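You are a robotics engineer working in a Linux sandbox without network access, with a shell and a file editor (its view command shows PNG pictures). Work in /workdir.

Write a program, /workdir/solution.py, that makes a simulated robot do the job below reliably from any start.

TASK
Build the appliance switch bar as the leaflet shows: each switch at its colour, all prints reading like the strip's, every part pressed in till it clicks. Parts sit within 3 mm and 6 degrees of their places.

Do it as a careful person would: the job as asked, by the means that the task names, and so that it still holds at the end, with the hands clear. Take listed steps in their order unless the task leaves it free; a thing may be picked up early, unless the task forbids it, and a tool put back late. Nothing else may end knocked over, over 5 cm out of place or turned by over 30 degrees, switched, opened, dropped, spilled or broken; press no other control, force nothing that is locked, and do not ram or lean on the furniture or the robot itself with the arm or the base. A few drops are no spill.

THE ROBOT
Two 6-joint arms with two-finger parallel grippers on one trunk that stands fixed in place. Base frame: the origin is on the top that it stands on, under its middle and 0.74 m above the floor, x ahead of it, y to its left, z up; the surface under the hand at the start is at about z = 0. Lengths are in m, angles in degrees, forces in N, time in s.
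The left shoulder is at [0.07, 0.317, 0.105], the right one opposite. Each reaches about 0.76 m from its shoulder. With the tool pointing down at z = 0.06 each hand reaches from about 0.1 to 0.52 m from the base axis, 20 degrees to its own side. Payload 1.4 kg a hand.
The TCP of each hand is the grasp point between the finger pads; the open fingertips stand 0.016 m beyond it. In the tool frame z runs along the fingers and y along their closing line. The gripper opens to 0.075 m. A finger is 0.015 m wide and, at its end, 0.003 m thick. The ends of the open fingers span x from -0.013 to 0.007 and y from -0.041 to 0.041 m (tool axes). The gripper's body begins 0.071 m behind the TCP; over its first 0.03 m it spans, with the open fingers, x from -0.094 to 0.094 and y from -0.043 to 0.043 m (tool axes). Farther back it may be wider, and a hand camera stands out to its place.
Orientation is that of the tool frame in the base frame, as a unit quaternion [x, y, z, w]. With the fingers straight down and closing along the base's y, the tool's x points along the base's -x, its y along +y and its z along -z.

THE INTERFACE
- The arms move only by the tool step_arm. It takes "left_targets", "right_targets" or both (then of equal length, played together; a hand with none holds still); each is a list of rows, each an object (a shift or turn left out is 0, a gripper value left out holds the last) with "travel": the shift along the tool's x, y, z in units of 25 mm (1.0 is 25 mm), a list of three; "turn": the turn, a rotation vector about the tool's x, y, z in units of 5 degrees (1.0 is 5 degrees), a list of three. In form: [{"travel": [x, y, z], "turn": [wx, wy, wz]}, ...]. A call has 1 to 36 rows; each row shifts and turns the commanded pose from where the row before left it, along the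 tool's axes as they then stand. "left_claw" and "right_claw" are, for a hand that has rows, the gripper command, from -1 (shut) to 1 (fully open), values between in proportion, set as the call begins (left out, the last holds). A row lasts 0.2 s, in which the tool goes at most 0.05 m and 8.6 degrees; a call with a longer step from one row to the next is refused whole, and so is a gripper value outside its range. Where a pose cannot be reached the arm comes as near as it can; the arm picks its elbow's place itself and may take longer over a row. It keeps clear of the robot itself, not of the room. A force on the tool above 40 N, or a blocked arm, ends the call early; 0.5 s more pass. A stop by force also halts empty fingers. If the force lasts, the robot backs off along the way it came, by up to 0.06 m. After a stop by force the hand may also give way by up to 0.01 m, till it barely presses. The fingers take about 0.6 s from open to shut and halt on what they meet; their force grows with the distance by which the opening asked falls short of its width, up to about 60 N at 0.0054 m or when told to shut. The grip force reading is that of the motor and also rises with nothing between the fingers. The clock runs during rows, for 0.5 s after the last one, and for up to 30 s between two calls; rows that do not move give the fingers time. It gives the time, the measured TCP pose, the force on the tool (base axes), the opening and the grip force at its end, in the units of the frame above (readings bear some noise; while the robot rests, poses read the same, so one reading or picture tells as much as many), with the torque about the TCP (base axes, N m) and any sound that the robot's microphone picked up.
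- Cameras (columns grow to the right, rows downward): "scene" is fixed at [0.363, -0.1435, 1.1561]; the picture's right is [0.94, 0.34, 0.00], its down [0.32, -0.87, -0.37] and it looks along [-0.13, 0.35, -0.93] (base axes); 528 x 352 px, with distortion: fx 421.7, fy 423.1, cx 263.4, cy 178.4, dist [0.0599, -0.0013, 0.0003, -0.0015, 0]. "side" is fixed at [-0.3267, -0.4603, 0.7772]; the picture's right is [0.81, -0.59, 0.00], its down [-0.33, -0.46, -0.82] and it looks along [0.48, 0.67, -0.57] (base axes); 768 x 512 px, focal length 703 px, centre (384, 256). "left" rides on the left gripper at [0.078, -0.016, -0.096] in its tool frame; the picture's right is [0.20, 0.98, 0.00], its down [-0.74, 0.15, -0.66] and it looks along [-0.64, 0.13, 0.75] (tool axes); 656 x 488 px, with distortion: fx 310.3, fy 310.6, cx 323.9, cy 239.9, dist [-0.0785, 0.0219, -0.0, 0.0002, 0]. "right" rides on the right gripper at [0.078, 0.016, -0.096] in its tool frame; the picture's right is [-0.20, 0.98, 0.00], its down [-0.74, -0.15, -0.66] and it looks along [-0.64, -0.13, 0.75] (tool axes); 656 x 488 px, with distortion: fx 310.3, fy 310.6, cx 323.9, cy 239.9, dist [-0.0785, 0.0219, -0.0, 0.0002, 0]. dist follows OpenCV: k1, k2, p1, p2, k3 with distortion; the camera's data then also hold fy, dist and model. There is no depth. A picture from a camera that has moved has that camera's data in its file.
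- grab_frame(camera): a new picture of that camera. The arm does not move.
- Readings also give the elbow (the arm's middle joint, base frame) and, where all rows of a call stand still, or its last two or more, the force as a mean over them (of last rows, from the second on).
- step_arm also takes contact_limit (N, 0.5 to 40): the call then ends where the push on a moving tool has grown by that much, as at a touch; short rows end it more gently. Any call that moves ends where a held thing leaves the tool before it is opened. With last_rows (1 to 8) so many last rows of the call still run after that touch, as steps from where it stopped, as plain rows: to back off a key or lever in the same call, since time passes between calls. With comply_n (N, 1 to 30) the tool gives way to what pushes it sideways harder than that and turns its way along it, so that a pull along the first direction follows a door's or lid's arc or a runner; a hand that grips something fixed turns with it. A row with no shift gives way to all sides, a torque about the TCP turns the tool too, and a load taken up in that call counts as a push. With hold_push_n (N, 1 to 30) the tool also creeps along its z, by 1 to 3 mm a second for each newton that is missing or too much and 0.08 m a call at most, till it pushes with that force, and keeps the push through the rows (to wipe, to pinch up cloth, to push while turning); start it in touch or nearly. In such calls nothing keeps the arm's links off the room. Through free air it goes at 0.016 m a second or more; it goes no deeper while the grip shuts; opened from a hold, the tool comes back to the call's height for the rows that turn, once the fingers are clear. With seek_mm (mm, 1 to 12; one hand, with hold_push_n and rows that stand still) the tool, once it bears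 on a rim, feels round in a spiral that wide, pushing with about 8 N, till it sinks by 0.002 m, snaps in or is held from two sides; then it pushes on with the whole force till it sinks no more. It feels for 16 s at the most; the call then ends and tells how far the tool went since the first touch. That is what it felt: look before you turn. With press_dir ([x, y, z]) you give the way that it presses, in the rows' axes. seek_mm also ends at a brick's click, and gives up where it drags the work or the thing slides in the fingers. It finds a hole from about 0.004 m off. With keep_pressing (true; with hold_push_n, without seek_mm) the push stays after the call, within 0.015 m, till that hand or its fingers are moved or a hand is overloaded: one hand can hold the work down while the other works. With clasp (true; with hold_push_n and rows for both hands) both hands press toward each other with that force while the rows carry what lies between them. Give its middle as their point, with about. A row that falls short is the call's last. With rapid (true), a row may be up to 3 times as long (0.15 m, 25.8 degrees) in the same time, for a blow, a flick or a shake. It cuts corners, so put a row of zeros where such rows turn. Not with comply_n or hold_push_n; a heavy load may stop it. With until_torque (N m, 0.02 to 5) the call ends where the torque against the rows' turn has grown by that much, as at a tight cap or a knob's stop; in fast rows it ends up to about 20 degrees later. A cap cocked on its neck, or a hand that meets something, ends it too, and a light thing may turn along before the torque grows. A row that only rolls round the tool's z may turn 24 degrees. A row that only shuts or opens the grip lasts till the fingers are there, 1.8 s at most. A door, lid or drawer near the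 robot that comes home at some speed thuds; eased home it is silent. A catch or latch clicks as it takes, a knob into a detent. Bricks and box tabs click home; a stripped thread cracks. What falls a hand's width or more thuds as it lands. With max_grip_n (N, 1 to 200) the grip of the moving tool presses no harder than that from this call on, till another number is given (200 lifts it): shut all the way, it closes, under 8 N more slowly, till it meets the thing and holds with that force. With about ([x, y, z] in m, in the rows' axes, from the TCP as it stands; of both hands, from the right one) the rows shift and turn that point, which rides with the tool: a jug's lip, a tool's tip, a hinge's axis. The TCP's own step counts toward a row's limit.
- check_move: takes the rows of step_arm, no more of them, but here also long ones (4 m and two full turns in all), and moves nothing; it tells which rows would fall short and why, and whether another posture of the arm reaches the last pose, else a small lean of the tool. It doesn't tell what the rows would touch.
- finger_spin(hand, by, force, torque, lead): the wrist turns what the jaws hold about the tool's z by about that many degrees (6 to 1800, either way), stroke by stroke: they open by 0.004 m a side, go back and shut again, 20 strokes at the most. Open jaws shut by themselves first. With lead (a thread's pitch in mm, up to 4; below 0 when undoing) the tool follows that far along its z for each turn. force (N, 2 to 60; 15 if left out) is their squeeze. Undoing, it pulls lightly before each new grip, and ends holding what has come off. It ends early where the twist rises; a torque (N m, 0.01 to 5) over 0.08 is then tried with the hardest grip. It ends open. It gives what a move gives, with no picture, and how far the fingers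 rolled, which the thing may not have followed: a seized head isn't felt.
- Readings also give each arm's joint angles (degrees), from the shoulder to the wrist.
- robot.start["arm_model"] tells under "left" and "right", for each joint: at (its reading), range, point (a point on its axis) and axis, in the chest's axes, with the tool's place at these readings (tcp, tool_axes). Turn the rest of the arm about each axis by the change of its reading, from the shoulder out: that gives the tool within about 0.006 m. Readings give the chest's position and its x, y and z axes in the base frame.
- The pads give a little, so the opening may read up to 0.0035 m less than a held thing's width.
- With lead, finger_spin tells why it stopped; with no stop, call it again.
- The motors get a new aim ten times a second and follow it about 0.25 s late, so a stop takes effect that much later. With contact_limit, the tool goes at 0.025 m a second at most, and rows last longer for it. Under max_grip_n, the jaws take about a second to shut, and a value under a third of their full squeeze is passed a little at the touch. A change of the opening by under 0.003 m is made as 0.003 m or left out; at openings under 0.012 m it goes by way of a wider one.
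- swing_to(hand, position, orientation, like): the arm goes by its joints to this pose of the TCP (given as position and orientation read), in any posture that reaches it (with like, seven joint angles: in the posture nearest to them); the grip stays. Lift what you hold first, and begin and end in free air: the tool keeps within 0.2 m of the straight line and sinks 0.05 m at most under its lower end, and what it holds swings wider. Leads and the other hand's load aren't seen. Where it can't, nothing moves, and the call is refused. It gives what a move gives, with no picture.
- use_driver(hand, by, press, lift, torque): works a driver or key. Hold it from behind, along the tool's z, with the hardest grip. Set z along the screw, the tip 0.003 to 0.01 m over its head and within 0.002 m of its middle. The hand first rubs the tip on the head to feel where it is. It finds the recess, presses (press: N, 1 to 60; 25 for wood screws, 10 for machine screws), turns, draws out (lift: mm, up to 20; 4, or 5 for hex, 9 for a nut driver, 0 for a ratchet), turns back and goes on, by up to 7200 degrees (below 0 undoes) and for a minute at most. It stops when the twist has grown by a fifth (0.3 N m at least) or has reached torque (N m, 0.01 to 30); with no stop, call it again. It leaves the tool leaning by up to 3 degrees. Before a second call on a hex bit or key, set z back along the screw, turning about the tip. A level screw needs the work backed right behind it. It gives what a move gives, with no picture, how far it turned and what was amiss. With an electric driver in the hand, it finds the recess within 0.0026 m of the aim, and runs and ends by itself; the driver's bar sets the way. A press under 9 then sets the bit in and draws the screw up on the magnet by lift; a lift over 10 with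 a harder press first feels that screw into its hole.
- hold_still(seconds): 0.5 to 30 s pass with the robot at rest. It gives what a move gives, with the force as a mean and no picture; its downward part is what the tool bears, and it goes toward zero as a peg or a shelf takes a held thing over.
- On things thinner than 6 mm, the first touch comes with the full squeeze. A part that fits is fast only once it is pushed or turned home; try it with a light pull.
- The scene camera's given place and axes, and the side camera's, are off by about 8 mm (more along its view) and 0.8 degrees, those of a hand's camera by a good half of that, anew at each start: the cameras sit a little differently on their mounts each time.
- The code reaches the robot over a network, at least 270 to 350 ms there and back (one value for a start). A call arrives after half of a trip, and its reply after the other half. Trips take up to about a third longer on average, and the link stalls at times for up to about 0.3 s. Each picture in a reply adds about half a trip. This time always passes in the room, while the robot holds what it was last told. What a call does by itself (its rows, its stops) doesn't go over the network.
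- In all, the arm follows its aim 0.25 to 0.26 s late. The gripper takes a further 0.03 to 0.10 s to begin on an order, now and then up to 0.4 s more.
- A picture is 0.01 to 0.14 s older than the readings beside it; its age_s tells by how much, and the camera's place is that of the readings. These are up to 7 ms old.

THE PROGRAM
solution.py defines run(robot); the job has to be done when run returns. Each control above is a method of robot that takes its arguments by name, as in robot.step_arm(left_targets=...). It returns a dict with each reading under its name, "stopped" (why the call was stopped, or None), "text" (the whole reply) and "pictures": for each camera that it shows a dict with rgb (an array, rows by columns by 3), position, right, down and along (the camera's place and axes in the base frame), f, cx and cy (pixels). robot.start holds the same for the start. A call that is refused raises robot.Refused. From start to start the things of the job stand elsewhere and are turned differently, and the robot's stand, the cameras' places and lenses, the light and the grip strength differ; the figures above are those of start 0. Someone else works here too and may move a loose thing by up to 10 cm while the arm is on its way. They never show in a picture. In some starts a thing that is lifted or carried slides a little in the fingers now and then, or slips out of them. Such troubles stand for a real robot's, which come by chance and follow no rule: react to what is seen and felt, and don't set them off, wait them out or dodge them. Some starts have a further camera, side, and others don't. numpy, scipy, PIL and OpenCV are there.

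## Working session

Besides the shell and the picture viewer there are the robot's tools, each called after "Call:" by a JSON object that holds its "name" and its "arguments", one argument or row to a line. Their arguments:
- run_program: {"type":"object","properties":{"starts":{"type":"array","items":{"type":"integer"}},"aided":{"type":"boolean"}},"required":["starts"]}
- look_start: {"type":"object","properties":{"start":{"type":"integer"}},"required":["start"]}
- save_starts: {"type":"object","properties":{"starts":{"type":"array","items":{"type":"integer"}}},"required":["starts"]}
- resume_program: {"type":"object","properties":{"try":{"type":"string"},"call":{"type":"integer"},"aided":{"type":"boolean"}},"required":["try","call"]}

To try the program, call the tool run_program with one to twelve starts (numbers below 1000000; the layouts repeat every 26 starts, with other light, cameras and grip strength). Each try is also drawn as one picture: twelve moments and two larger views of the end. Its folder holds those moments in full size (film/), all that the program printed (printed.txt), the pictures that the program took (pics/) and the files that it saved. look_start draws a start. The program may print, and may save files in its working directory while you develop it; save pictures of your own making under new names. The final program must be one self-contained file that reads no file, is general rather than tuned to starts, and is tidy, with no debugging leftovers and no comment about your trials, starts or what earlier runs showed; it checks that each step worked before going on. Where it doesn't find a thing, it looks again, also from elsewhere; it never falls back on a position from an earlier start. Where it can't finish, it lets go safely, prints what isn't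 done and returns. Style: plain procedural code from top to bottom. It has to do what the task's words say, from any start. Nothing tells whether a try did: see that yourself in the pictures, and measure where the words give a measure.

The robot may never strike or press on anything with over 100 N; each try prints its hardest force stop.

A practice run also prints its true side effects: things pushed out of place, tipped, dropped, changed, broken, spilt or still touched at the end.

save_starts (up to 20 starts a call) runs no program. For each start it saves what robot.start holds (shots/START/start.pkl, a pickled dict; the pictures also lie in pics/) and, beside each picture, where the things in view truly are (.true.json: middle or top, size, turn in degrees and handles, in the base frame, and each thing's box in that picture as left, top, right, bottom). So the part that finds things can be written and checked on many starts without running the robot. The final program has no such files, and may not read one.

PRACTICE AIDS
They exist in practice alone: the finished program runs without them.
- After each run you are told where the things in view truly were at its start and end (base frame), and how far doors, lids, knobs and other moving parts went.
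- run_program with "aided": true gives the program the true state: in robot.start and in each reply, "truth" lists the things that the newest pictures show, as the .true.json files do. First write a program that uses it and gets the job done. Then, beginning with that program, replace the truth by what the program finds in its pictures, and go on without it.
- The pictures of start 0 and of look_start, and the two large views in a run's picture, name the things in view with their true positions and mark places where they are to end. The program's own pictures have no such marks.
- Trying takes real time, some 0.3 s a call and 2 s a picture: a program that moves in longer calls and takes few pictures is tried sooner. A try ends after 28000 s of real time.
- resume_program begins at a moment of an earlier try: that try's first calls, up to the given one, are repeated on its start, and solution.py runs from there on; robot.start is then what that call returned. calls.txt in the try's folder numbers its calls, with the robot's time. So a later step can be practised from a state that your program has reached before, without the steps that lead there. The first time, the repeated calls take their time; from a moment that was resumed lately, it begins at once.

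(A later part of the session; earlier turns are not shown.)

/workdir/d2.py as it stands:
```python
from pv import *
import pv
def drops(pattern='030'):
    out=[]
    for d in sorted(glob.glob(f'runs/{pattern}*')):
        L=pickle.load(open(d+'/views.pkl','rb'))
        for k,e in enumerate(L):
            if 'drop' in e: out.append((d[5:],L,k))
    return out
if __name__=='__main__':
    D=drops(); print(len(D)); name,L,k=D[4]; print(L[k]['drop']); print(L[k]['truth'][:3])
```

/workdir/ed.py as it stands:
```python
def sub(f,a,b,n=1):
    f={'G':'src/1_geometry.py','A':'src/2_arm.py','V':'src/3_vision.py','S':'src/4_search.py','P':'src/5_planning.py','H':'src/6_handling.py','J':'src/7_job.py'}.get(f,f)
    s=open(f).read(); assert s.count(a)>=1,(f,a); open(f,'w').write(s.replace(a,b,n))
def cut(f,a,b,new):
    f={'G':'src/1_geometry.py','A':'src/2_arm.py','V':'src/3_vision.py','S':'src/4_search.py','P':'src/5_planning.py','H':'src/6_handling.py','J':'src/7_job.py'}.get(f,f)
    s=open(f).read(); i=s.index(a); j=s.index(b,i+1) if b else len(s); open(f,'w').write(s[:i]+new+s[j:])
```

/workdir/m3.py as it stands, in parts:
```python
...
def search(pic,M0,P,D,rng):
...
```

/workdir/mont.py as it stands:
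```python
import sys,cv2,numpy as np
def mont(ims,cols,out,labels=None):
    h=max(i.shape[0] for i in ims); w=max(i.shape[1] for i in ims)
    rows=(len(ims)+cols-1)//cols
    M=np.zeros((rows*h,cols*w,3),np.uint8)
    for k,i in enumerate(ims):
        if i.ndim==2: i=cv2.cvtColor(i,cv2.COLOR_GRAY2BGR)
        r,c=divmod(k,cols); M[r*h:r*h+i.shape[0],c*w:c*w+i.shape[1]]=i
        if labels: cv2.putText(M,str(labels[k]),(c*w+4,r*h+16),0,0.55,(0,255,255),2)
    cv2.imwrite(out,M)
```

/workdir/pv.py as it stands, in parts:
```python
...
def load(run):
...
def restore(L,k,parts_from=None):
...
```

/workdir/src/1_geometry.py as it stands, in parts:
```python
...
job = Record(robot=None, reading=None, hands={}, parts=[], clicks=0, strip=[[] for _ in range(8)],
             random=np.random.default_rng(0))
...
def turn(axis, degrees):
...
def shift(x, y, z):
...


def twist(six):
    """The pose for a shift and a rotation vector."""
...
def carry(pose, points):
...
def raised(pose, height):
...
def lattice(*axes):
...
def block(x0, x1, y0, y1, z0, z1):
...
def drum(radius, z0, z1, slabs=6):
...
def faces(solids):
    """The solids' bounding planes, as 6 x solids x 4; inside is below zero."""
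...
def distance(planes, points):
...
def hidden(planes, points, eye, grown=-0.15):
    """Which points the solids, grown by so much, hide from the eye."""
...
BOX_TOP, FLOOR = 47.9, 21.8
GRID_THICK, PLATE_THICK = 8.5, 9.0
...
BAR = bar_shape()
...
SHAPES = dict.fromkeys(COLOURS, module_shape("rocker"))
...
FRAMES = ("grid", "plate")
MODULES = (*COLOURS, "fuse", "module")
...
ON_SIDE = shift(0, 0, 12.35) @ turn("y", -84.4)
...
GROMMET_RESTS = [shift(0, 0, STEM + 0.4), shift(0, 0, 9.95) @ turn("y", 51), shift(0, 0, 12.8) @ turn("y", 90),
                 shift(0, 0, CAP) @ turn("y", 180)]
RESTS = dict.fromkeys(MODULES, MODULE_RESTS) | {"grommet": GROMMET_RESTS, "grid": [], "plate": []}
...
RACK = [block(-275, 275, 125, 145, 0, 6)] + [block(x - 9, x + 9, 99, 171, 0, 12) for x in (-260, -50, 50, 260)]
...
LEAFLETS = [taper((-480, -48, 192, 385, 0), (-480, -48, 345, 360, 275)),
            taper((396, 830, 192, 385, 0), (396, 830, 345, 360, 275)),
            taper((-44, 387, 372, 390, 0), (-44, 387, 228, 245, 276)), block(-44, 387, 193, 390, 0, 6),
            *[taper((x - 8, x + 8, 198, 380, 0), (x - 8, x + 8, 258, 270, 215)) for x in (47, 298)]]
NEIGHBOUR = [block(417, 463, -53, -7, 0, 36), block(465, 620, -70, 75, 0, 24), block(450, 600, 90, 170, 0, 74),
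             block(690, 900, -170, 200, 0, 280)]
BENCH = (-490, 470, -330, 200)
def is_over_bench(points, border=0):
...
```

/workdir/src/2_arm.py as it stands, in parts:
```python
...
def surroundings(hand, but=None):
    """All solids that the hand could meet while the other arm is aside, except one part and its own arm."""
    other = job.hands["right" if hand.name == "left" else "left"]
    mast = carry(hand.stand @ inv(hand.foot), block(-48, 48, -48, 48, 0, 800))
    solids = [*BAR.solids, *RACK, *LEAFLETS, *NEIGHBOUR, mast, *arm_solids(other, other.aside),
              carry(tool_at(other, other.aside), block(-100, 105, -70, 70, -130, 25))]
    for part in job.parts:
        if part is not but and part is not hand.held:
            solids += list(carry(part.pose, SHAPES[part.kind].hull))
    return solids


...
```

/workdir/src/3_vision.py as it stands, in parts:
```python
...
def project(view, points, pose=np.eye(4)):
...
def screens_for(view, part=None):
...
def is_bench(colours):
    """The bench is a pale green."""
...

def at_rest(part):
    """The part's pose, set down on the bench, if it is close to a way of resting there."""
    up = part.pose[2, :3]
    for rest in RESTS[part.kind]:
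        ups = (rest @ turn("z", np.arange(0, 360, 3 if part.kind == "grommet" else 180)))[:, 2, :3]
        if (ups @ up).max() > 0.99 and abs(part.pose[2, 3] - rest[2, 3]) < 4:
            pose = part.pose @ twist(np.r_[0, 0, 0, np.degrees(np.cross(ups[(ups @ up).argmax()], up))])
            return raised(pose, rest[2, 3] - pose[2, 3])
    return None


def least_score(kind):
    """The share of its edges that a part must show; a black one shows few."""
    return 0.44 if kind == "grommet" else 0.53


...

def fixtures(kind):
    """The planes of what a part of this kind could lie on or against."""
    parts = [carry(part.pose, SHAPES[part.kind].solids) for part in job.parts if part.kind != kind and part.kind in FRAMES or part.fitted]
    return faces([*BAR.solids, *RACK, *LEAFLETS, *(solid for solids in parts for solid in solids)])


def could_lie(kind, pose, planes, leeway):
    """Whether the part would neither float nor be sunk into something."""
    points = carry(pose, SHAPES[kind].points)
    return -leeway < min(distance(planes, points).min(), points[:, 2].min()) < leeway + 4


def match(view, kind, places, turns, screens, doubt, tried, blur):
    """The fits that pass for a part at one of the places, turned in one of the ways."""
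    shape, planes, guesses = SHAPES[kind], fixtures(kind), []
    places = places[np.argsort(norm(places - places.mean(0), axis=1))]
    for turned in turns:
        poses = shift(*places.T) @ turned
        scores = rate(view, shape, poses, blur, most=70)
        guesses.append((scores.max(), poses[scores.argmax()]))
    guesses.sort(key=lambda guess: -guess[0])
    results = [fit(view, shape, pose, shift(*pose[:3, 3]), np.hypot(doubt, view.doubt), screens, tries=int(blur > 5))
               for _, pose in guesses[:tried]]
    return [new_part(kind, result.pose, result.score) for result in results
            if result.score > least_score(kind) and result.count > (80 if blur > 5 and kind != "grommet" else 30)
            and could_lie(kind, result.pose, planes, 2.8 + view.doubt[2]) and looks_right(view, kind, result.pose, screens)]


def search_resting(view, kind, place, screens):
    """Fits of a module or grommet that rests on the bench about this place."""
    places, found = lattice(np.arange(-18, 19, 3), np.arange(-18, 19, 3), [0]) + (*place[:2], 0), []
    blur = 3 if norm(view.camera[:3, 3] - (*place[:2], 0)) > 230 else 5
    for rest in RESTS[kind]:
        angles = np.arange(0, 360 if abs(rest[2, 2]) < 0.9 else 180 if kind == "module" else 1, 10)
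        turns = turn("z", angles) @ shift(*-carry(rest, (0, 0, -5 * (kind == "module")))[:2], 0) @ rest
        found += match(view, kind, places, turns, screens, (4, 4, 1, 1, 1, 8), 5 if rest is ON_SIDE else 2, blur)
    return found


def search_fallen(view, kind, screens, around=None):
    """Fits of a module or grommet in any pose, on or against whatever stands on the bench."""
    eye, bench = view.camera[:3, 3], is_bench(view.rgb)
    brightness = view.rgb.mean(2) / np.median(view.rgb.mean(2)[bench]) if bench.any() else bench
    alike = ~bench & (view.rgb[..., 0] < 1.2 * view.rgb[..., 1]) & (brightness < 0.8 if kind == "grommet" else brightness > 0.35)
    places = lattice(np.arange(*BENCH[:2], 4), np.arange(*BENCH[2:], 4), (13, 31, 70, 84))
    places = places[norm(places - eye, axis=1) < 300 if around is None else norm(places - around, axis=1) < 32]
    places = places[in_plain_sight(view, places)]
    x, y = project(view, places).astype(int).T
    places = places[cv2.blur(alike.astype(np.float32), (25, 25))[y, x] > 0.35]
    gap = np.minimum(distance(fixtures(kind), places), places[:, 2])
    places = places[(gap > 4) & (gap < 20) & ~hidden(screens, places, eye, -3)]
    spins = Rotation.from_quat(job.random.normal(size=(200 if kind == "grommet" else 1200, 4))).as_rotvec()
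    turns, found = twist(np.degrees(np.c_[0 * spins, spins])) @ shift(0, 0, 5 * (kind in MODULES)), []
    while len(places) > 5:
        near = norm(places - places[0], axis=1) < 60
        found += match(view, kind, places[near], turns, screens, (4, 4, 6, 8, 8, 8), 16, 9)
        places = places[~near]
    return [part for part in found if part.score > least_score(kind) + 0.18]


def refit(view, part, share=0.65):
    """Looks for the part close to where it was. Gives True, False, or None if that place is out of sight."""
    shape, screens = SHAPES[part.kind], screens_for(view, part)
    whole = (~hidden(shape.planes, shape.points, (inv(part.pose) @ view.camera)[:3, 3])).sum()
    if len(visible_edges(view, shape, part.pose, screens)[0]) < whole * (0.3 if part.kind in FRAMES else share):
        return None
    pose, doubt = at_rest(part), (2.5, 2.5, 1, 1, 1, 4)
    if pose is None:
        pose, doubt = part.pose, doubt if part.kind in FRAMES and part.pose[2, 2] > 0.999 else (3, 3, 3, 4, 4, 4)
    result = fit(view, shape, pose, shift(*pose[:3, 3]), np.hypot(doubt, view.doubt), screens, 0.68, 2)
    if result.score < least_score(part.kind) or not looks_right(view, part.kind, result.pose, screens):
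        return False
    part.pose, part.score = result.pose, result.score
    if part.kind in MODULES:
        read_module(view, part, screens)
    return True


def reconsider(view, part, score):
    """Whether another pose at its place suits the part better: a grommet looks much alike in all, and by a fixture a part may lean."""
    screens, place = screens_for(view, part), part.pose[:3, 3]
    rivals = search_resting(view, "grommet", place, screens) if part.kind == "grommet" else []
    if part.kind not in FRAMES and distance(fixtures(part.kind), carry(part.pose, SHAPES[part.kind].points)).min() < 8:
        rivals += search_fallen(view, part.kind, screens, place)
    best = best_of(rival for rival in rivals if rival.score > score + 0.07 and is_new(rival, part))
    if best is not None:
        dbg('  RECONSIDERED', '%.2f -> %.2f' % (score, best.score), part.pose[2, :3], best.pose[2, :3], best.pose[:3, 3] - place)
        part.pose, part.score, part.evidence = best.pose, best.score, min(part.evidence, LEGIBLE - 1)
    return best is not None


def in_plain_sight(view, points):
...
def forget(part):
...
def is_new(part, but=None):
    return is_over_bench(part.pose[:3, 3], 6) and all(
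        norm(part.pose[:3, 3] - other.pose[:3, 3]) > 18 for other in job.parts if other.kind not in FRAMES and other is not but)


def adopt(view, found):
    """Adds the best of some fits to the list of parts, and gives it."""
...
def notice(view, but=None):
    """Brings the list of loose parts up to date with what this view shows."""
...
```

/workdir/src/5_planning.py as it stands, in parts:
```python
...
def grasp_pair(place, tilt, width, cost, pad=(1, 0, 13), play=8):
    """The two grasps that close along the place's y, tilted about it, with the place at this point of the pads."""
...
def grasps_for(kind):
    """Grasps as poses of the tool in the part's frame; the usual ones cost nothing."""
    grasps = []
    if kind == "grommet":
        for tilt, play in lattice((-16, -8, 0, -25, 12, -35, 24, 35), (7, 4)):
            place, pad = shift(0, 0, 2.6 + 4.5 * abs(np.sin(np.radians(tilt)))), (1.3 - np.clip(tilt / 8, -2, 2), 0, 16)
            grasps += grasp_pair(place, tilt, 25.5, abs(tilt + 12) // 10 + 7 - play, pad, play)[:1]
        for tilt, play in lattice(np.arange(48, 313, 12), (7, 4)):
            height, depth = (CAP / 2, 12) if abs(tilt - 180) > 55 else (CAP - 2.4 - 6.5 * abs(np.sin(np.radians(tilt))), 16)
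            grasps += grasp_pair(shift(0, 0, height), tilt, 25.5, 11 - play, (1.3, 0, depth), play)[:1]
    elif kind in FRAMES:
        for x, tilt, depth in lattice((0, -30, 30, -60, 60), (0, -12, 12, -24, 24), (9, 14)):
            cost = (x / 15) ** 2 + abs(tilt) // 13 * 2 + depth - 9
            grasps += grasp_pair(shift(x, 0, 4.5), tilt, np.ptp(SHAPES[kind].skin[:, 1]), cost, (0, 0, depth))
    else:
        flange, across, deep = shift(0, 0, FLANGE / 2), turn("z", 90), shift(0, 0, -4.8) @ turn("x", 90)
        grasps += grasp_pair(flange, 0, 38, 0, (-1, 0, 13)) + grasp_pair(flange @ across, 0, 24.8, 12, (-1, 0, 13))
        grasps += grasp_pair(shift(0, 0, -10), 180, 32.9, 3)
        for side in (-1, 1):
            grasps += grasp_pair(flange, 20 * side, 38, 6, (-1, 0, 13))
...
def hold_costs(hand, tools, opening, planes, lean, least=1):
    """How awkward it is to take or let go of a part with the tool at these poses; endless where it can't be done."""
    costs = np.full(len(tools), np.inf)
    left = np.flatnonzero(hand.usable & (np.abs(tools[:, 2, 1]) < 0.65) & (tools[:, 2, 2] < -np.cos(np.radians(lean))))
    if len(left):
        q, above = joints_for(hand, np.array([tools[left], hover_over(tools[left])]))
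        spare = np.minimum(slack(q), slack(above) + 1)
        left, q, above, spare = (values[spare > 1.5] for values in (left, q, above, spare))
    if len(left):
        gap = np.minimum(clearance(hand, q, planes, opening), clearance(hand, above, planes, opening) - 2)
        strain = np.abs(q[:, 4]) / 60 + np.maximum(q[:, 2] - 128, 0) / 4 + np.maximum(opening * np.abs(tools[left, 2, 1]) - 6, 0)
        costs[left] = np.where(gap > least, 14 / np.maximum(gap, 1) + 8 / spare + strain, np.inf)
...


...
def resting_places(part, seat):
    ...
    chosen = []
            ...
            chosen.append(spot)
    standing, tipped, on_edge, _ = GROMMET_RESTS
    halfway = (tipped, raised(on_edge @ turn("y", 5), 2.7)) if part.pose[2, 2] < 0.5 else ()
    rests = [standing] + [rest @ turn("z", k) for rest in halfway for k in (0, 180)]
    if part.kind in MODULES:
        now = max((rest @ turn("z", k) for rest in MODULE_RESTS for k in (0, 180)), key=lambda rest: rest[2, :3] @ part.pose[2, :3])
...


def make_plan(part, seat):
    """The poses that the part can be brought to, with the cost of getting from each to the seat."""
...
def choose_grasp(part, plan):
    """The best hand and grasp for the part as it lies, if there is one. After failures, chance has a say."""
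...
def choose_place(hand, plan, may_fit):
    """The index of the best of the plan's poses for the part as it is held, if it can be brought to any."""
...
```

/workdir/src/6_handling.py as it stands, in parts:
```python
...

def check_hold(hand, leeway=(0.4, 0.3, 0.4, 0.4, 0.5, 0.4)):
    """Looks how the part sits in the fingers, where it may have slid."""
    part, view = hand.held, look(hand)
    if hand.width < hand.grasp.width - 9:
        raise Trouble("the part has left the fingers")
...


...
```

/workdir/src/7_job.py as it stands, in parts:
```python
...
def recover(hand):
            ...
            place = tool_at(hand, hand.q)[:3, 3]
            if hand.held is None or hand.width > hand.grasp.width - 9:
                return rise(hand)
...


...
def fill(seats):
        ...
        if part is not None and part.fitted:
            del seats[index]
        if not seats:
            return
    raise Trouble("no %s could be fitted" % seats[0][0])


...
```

View /workdir/v/a.png

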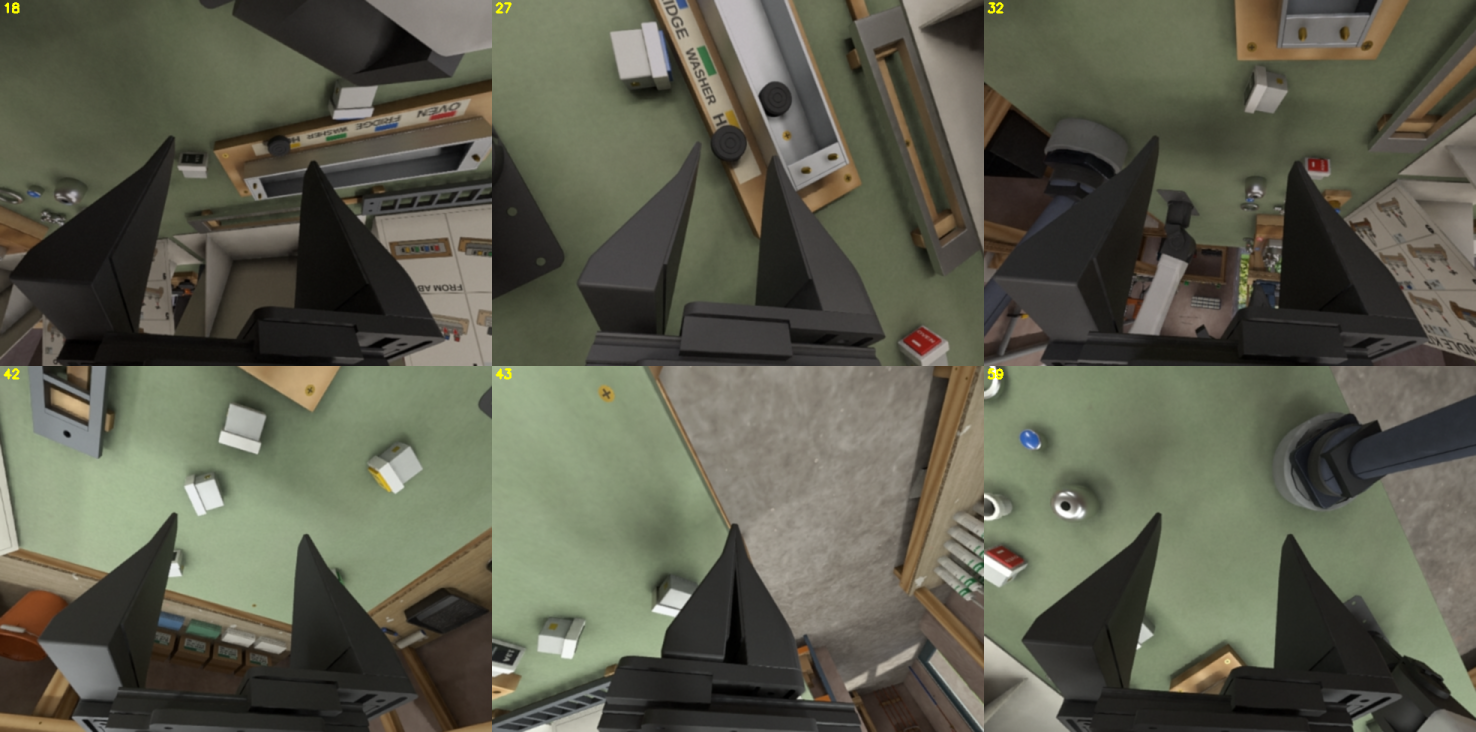

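```bash
cd /workdir; python - <<'E'
from ed import *
cut('V','def at_rest(part):','def least_score','''def fixtures(kind, form="solids"):
    """The planes of what a part of this kind could lie on or against."""
    parts = [part for part in job.parts if part.fitted or part.kind in FRAMES and part.kind != kind]
    return faces([*BAR.solids, *RACK, *LEAFLETS, *(solid for part in parts for solid in carry(part.pose, getattr(SHAPES[part.kind], form)))])


def on_support(kind, points):
    """The points, brought to the height of the bench or the level surface above it."""
    planes, points = fixtures(kind, "hull"), np.multiply(points, (1, 1, 0))
    levels = (BOX_TOP + GRID_THICK, FLOOR, 18, 12, 6)
    return points + np.outer(np.select([distance(planes, points + (0, 0, z - 2)) < 0 for z in levels], levels), (0, 0, 1))


def at_rest(part):
    """The part's pose, set down on what is under it, if it is close to a way of resting there."""
    up = part.pose[2, :3]
    for rest in RESTS[part.kind]:
        ups = (rest @ turn("z", np.arange(0, 360, 3 if part.kind == "grommet" else 180)))[:, 2, :3]
        for height in rest[2, 3] + np.r_[0, on_support(part.kind, [part.pose[:3, 3]])[:, 2]]:
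            if (ups @ up).max() > 0.99 and abs(part.pose[2, 3] - height) < 4:
                pose = part.pose @ twist(np.r_[0, 0, 0, np.degrees(np.cross(ups[(ups @ up).argmax()], up))])
                return raised(pose, height - pose[2, 3])
    return None


''')
cut('V','def fixtures(kind):','def could_lie','')
cut('V','def search_resting','def refit','''def search_resting(view, kind, place, screens):
    """Fits of a module or grommet that rests on something level about this place."""
    places, found = on_support(kind, lattice(np.arange(-18, 19, 3), np.arange(-18, 19, 3), [0]) + place), []
    blur = 3 if norm(view.camera[:3, 3] - places[0]) > 230 else 5
    for rest in RESTS[kind]:
        angles = np.arange(0, 360 if abs(rest[2, 2]) < 0.9 else 180 if kind == "module" else 1, 10)
        turns = turn("z", angles) @ shift(*-carry(rest, (0, 0, -5 * (kind == "module")))[:2], 0) @ rest
        found += match(view, kind, places, turns, screens, (4, 4, 1, 1, 1, 8), 5 if rest is ON_SIDE else 2, blur)
    return [part for part in found if part.score > 0.6 or at_rest(part) is not None and part.pose[2, 3] < (8 if kind == "grommet" else 26)]


def search_fallen(view, kind, screens, around=None):
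    """Fits of a module or grommet that lies on or against whatever stands on the bench, a module in any pose."""
    eye, bench = view.camera[:3, 3], is_bench(view.rgb)
    brightness = view.rgb.mean(2) / np.median(view.rgb.mean(2)[bench]) if bench.any() else bench
    alike = ~bench & (view.rgb[..., 0] < 1.2 * view.rgb[..., 1]) & (brightness < 0.8 if kind == "grommet" else brightness > 0.35)
    places = lattice(np.arange(*BENCH[:2], 4), np.arange(*BENCH[2:], 4), (13, 31, 70, 84))
    places = places[norm(places - eye, axis=1) < 300 if around is None else norm(places - around, axis=1) < 32]
    places = places[in_plain_sight(view, places)]
    x, y = project(view, places).astype(int).T
    places = places[cv2.blur(alike.astype(np.float32), (25, 25))[y, x] > 0.35]
    gap = np.minimum(distance(fixtures(kind), places), places[:, 2])
    places = places[(gap > 4) & (gap < 20) & ~hidden(screens, places, eye, -3)]
    spins = Rotation.from_quat(job.random.normal(size=(1200, 4))).as_rotvec()
    turns, found = twist(np.degrees(np.c_[0 * spins, spins])) @ shift(0, 0, 5), []
    while len(places) > 5:
        near = norm(places - places[0], axis=1) < (60 if kind in MODULES else 32)
        if kind in MODULES:
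            found += match(view, kind, places[near], turns, screens, (4, 4, 6, 8, 8, 8), 16, 9)
        else:
            found += search_resting(view, kind, places[near].mean(0), screens)
        places = places[~near]
    return [part for part in found if part.score > least_score(kind) + 0.18]


''')
sub('V','''    rivals = search_resting(view, "grommet", place, screens) if part.kind == "grommet" else []
    if part.kind not in FRAMES and distance(''','''    rivals = search_resting(view, "grommet", place, screens) if part.kind == "grommet" else []
    if part.kind in MODULES and distance(''')
sub('V','''(80 if blur > 5 and kind != "grommet" else 30)''','''(80 if blur > 5 else 30)''')
sub('V','is_over_bench(part.pose[:3, 3], 6)','is_over_bench(part.pose[:3, 3] - (0, 0, 0), 8)'.replace(' - (0, 0, 0)',''))
sub('A','''    mast = carry(hand.stand @ inv(hand.foot), block(-48, 48, -48, 48, 0, 800))
    solids = [*BAR.solids, *RACK, *LEAFLETS, *NEIGHBOUR, mast, ''','''    mast = carry(hand.stand @ inv(hand.foot), np.array([block(-48, 48, -48, 48, 0, 800), *drum(62, 0, 25, 2)]))
    solids = [*BAR.solids, *RACK, *LEAFLETS, *NEIGHBOUR, *mast, ''')
sub('P','''            grasps += grasp_pair(shift(0, 0, height), tilt, 25.5, 11 - play, (1.3, 0, depth), play)[:1]
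''','''            grasps += grasp_pair(shift(0, 0, height), tilt, 25.5, 11 - play, (1.3, 0, depth), play)[:1]
        grasps += grasp_pair(shift(0, 0, -1.5), 180, 16, 12, (1.3, 0, 16), 4)[:1]
''')
cut('P','''        for x, tilt, depth in lattice((0, -30''','''    else:
        flange''','''        width = np.ptp(SHAPES[kind].skin[:, 1])
        for x, tilt, depth in lattice((0, -30, 30, -60, 60), (0, -12, 12, -24, 24), (9, 14)):
            cost = (x / 15) ** 2 + abs(tilt) // 13 * 2 + depth - 9
            grasps += grasp_pair(shift(x, 0, 4.5), tilt, width, cost, (0, 0, depth))
        for x, side, tilt in lattice((-13, 13, -39, 39, -65, 65), (-1, 1), (0,) if kind == "grid" else (0, -20, 20)):
            grasps += grasp_pair(shift(x, side * (width / 2 - 4.8), 4.5), tilt, 9.6, 12 + abs(x) // 20, (-1.5, 0, 13.5), 6)
''')
sub('P','''hand.usable & (np.abs(tools[:, 2, 1]) < 0.65) & (tools''','''hand.usable & (tools''')
sub('P','''    standing, tipped, on_edge, _ = GROMMET_RESTS
''','''    standing, tipped, on_edge, upside_down = GROMMET_RESTS
''')
sub('P','''    rests = [standing] + [rest @ turn("z", k) for rest in halfway for k in (0, 180)]
''','''    rests = [standing] + [rest @ turn("z", k) for rest in halfway for k in (0, 180)] + [upside_down] * int(part.pose[2, 2] < -0.5)
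''')
sub('H','''def check_hold(hand''','''def is_empty(hand):
    return hand.width < max(hand.grasp.width - 9, 3)


def check_hold(hand''')
sub('H','if hand.width < hand.grasp.width - 9:','if is_empty(hand):')
sub('J','hand.held is None or hand.width > hand.grasp.width - 9:','hand.held is None or not is_empty(hand):')
sub('J','''            del seats[index]
''','''            del seats[index]
        elif part is not None and part.failures > 6 and all(hand.held is None for hand in job.hands.values()):
            forget(part)
''')
E
cat > d6.py <<'E'
from d2 import *
import pv,time,re
g=pv.__dict__; g['dbg']=lambda *a:0
def tobar(c): return np.array([310-c[1]*1000,c[0]*1000-285,c[2]*1000])
for run,ks in (('031_start19',(14,15,16,17,18,27)),('031_start20',range(17,22)),('031_start20',(43,44,45,46)),('031_start21',(17,18,26,27,31,34,35,36,37,38,39,40,41,42,59))):
    L=load(run)
    for k in ks:
        v=restore(L,k); job.parts=[p for p in job.parts if p.kind!='grommet' or p.fitted]
        T=[(tobar(t['centre']).round().tolist(),t['tilt']) for t in L[k]['truth'] or [] if 'grommet' in t['name'] and in_plain_sight(v,tobar(t['centre'])[None])[0] and t['centre'][2]!=0.024]
        t=time.time(); notice(v); a=[p for p in job.parts if p.kind=='grommet' and not p.fitted]; b=adopt(v,search_fallen(v,'grommet',screens_for(v)))
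        f=lambda p:(carry(p.pose,(0,0,1.5)).round().tolist(),round(np.degrees(np.arccos(np.clip(p.pose[2,2],-1,1)))),round(float(p.score),2))
        print(run[9:],k,T,'|',[f(p) for p in a],'|',b and f(b),'%.0fs'%(time.time()-t))
for run,k in (('031_start22',46),('031_start25',138),('031_start2',153)):
    L=load(run); v=restore(L,k); notice(v); p=job.parts[-1]; print([(tobar(t['centre']).round(),t['tilt']) for t in L[k]['truth'] if re.search('grid|plate',t['name'])])
    print(p.kind,carry(p.pose,(0,0,4.5)),p.pose[2,:3],p.score); seat=shift(0,0,BOX_TOP+(0.6 if p.kind=='grid' else 8.8))
    for f in range(4):
        p.failures=f; plan=make_plan(p,seat); h,gr=choose_grasp(p,plan)
        if h is not None:
            h.grip=inv(gr.tool); h.grasp=gr; h.held=p; i=choose_place(h,plan,True); print(f,h.name,gr.width,gr.cost,gr.tool[:3,3],plan.poses[i][:3,3]); break
E
OMP_NUM_THREADS=1 timeout 560 python d6.py 2>&1 | sed 's/\.0//g' | cut -c1-200
```

```text
19 14 [([77, -50, 26], 0)] | [] | ([77, -50, 26], 0, 0.68) 0s
19 15 [([77, -50, 26], 0)] | [([280, 0, 8], 0, 0.64)] | ([77, -50, 26], 0, 0.63) 0s
19 16 [([77, -50, 26], 0)] | [] | ([78, -50, 26], 0, 0.81) 1s
19 17 [([77, -50, 26], 0)] | [] | ([62, -32, 31], 90, 0.66) 0s
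19 18 [([77, -50, 26], 0)] | [] | None 0s
19 27 [([77, -50, 26], 0)] | [] | None 1s
20 17 [([82, 3, 30], 180)] | [] | ([82, 3, 30], 179, 0.77) 1s
20 18 [([82, 3, 30], 180)] | [] | ([82, 3, 29], 180, 0.87) 0s
20 19 [([59, -95, 8], 180), ([82, 3, 30], 180)] | [([59, -95, 8], 180, 0.8)] | ([82, 3, 29], 180, 0.76) 1s
20 20 [([82, 3, 30], 180)] | [] | ([82, 3, 29], 180, 0.76) 0s
20 21 [([59, -95, 8], 180)] | [([59, -95, 8], 179, 0.82)] | ([82, 3, 29], 179, 0.87) 1s
20 43 [([94, 8, 30], 180)] | [] | ([94, 8, 29], 179, 0.83) 1s
20 44 [] | [] | ([94, 8, 29], 180, 0.83) 0s
20 45 [([94, 8, 30], 180)] | [] | None 1s
20 46 [([94, 8, 30], 180)] | [] | ([94, 8, 30], 180, 0.82) 1s
21 17 [([-30, 49, 26], 0)] | [] | ([-30, 49, 26], 0, 0.76) 1s
21 18 [([92, -106, 8], 0)] | [([92, -107, 8], 0, 0.84)] | None 0s
21 26 [([-30, 49, 26], 0)] | [] | ([-30, 49, 27], 0, 0.69) 1s
21 27 [([-30, 49, 26], 0)] | [([-27, 64, 8], 0, 0.46)] | None 1s
21 31 [([-16, 52, 26], 0)] | [([-15, 51, 26], 0, 0.78)] | None 1s
21 34 [([-53, 4, 30], 0)] | [] | ([-53, 4, 30], 0, 0.64) 1s
21 35 [([-53, 4, 30], 0)] | [] | ([-54, 6, 30], 180, 0.64) 1s
21 36 [([-53, 4, 30], 0)] | [] | None 1s
21 37 [] | [] | None 1s
21 38 [] | [] | None 0s
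21 39 [] | [] | None 0s
21 40 [] | [] | None 0s
21 41 [([-53, 4, 30], 0)] | [] | None 1s
21 42 [] | [] | None 1s
21 59 [] | [] | None 1s
[(array([-47., 115.,  20.]), 175), (array([155., 135.,  17.]), 0)]
grid [-49.64 -42.39   3.3 ] [01 0.59 0.8 ] 0.872
[(array([ 0.,  0., 53.]), 0), (array([31., 42., 44.]), 54)]
plate [22.99 10.91 33.74] [-02 -0.32  0.95] 0.84375
Traceback (most recent call last):
  File "/workdir/d6.py", line 14, in <module>
    L=load(run); v=restore(L,k); notice(v); p=job.parts[-1]; print([(tobar(t['centre']).round(),t['tilt']) for t in L[k]['truth'] if re.search('grid|plate',t['name'])])
                   ~~~~~~~^^^^^
  File "/workdir/pv.py", line 8, in restore
    e=L[k]; p=dict(e['pic']); p['rgb']=cv2.imdecode(p['rgb'],1)
      ~^^^
IndexError: list index out of range
```

```bash
cd /workdir; ls; wc -l src/*; diff -rq src src_029; ls runs 2>/dev/null | tail -5
```

```text
__pycache__
_e.py
_final.py
_rs.py
a1.py
a2.py
a3.py
a4.py
a5.py
c1.py
c2.py
cal.pkl
chk.py
d1.py
d2.py
d3.py
d4.py
d5.py
d6.py
dev.py
droptab.pkl
dv.py
e1.py
e2.py
e3.py
e4.py
e5.py
e6.py
ed.py
ef.py
en.py
faces.pkl
fin.py
fing.pkl
fn.sh
k1.py
kin0.py
lg.sh
m1.py
m10.py
m11.py
m2.py
m3.py
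m4.py
m4.txt
m5.py
m6.py
m7.py
m8.py
m9.py
mk.sh
modfit.pkl
mont.py
mp.py
o1.txt
o2.txt
pg.py
pics
pv.py
pz.py
refused.pkl
rs.py
runs
scan2.pkl
seed.py
selfb.pkl
shots
sm.py
solution.py
src
src_020
src_029
start0
t1.py
t10.py
t11.py
t12.py
t13.py
t14.py
t15.py
t16.py
t17.py
t18.py
t19.py
t2.py
t20.py
t21.py
t22.py
t23.py
t24.py
t25.py
t26.py
t27.py
t28.py
t29.py
t3.py
t30.py
t31.py
t32.py
t33.py
t34.py
t35.py
t36.py
t37.py
t38.py
t39.py
t4.py
t40.py
t41.py
t42.py
t43.py
t44.py
t45.py
t46.py
t47.py
t48.py
t5.py
t6.py
t7.py
t8.py
t9.py
tr.py
v
why.py
x1.py
x2.py
x3.py
x4.py
x5.py
x6.py
x7.py
x8.py
x9.py
  237 src/1_geometry.py
  379 src/2_arm.py
  501 src/3_vision.py
  145 src/4_search.py
  173 src/5_planning.py
  229 src/6_handling.py
  158 src/7_job.py
 1822 total
Files src/1_geometry.py and src_029/1_geometry.py differ
Files src/2_arm.py and src_029/2_arm.py differ
Files src/3_vision.py and src_029/3_vision.py differ
Files src/4_search.py and src_029/4_search.py differ
Files src/5_planning.py and src_029/5_planning.py differ
Files src/6_handling.py and src_029/6_handling.py differ
Files src/7_job.py and src_029/7_job.py differ
031_start2
031_start20
031_start21
031_start22
031_start25
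```

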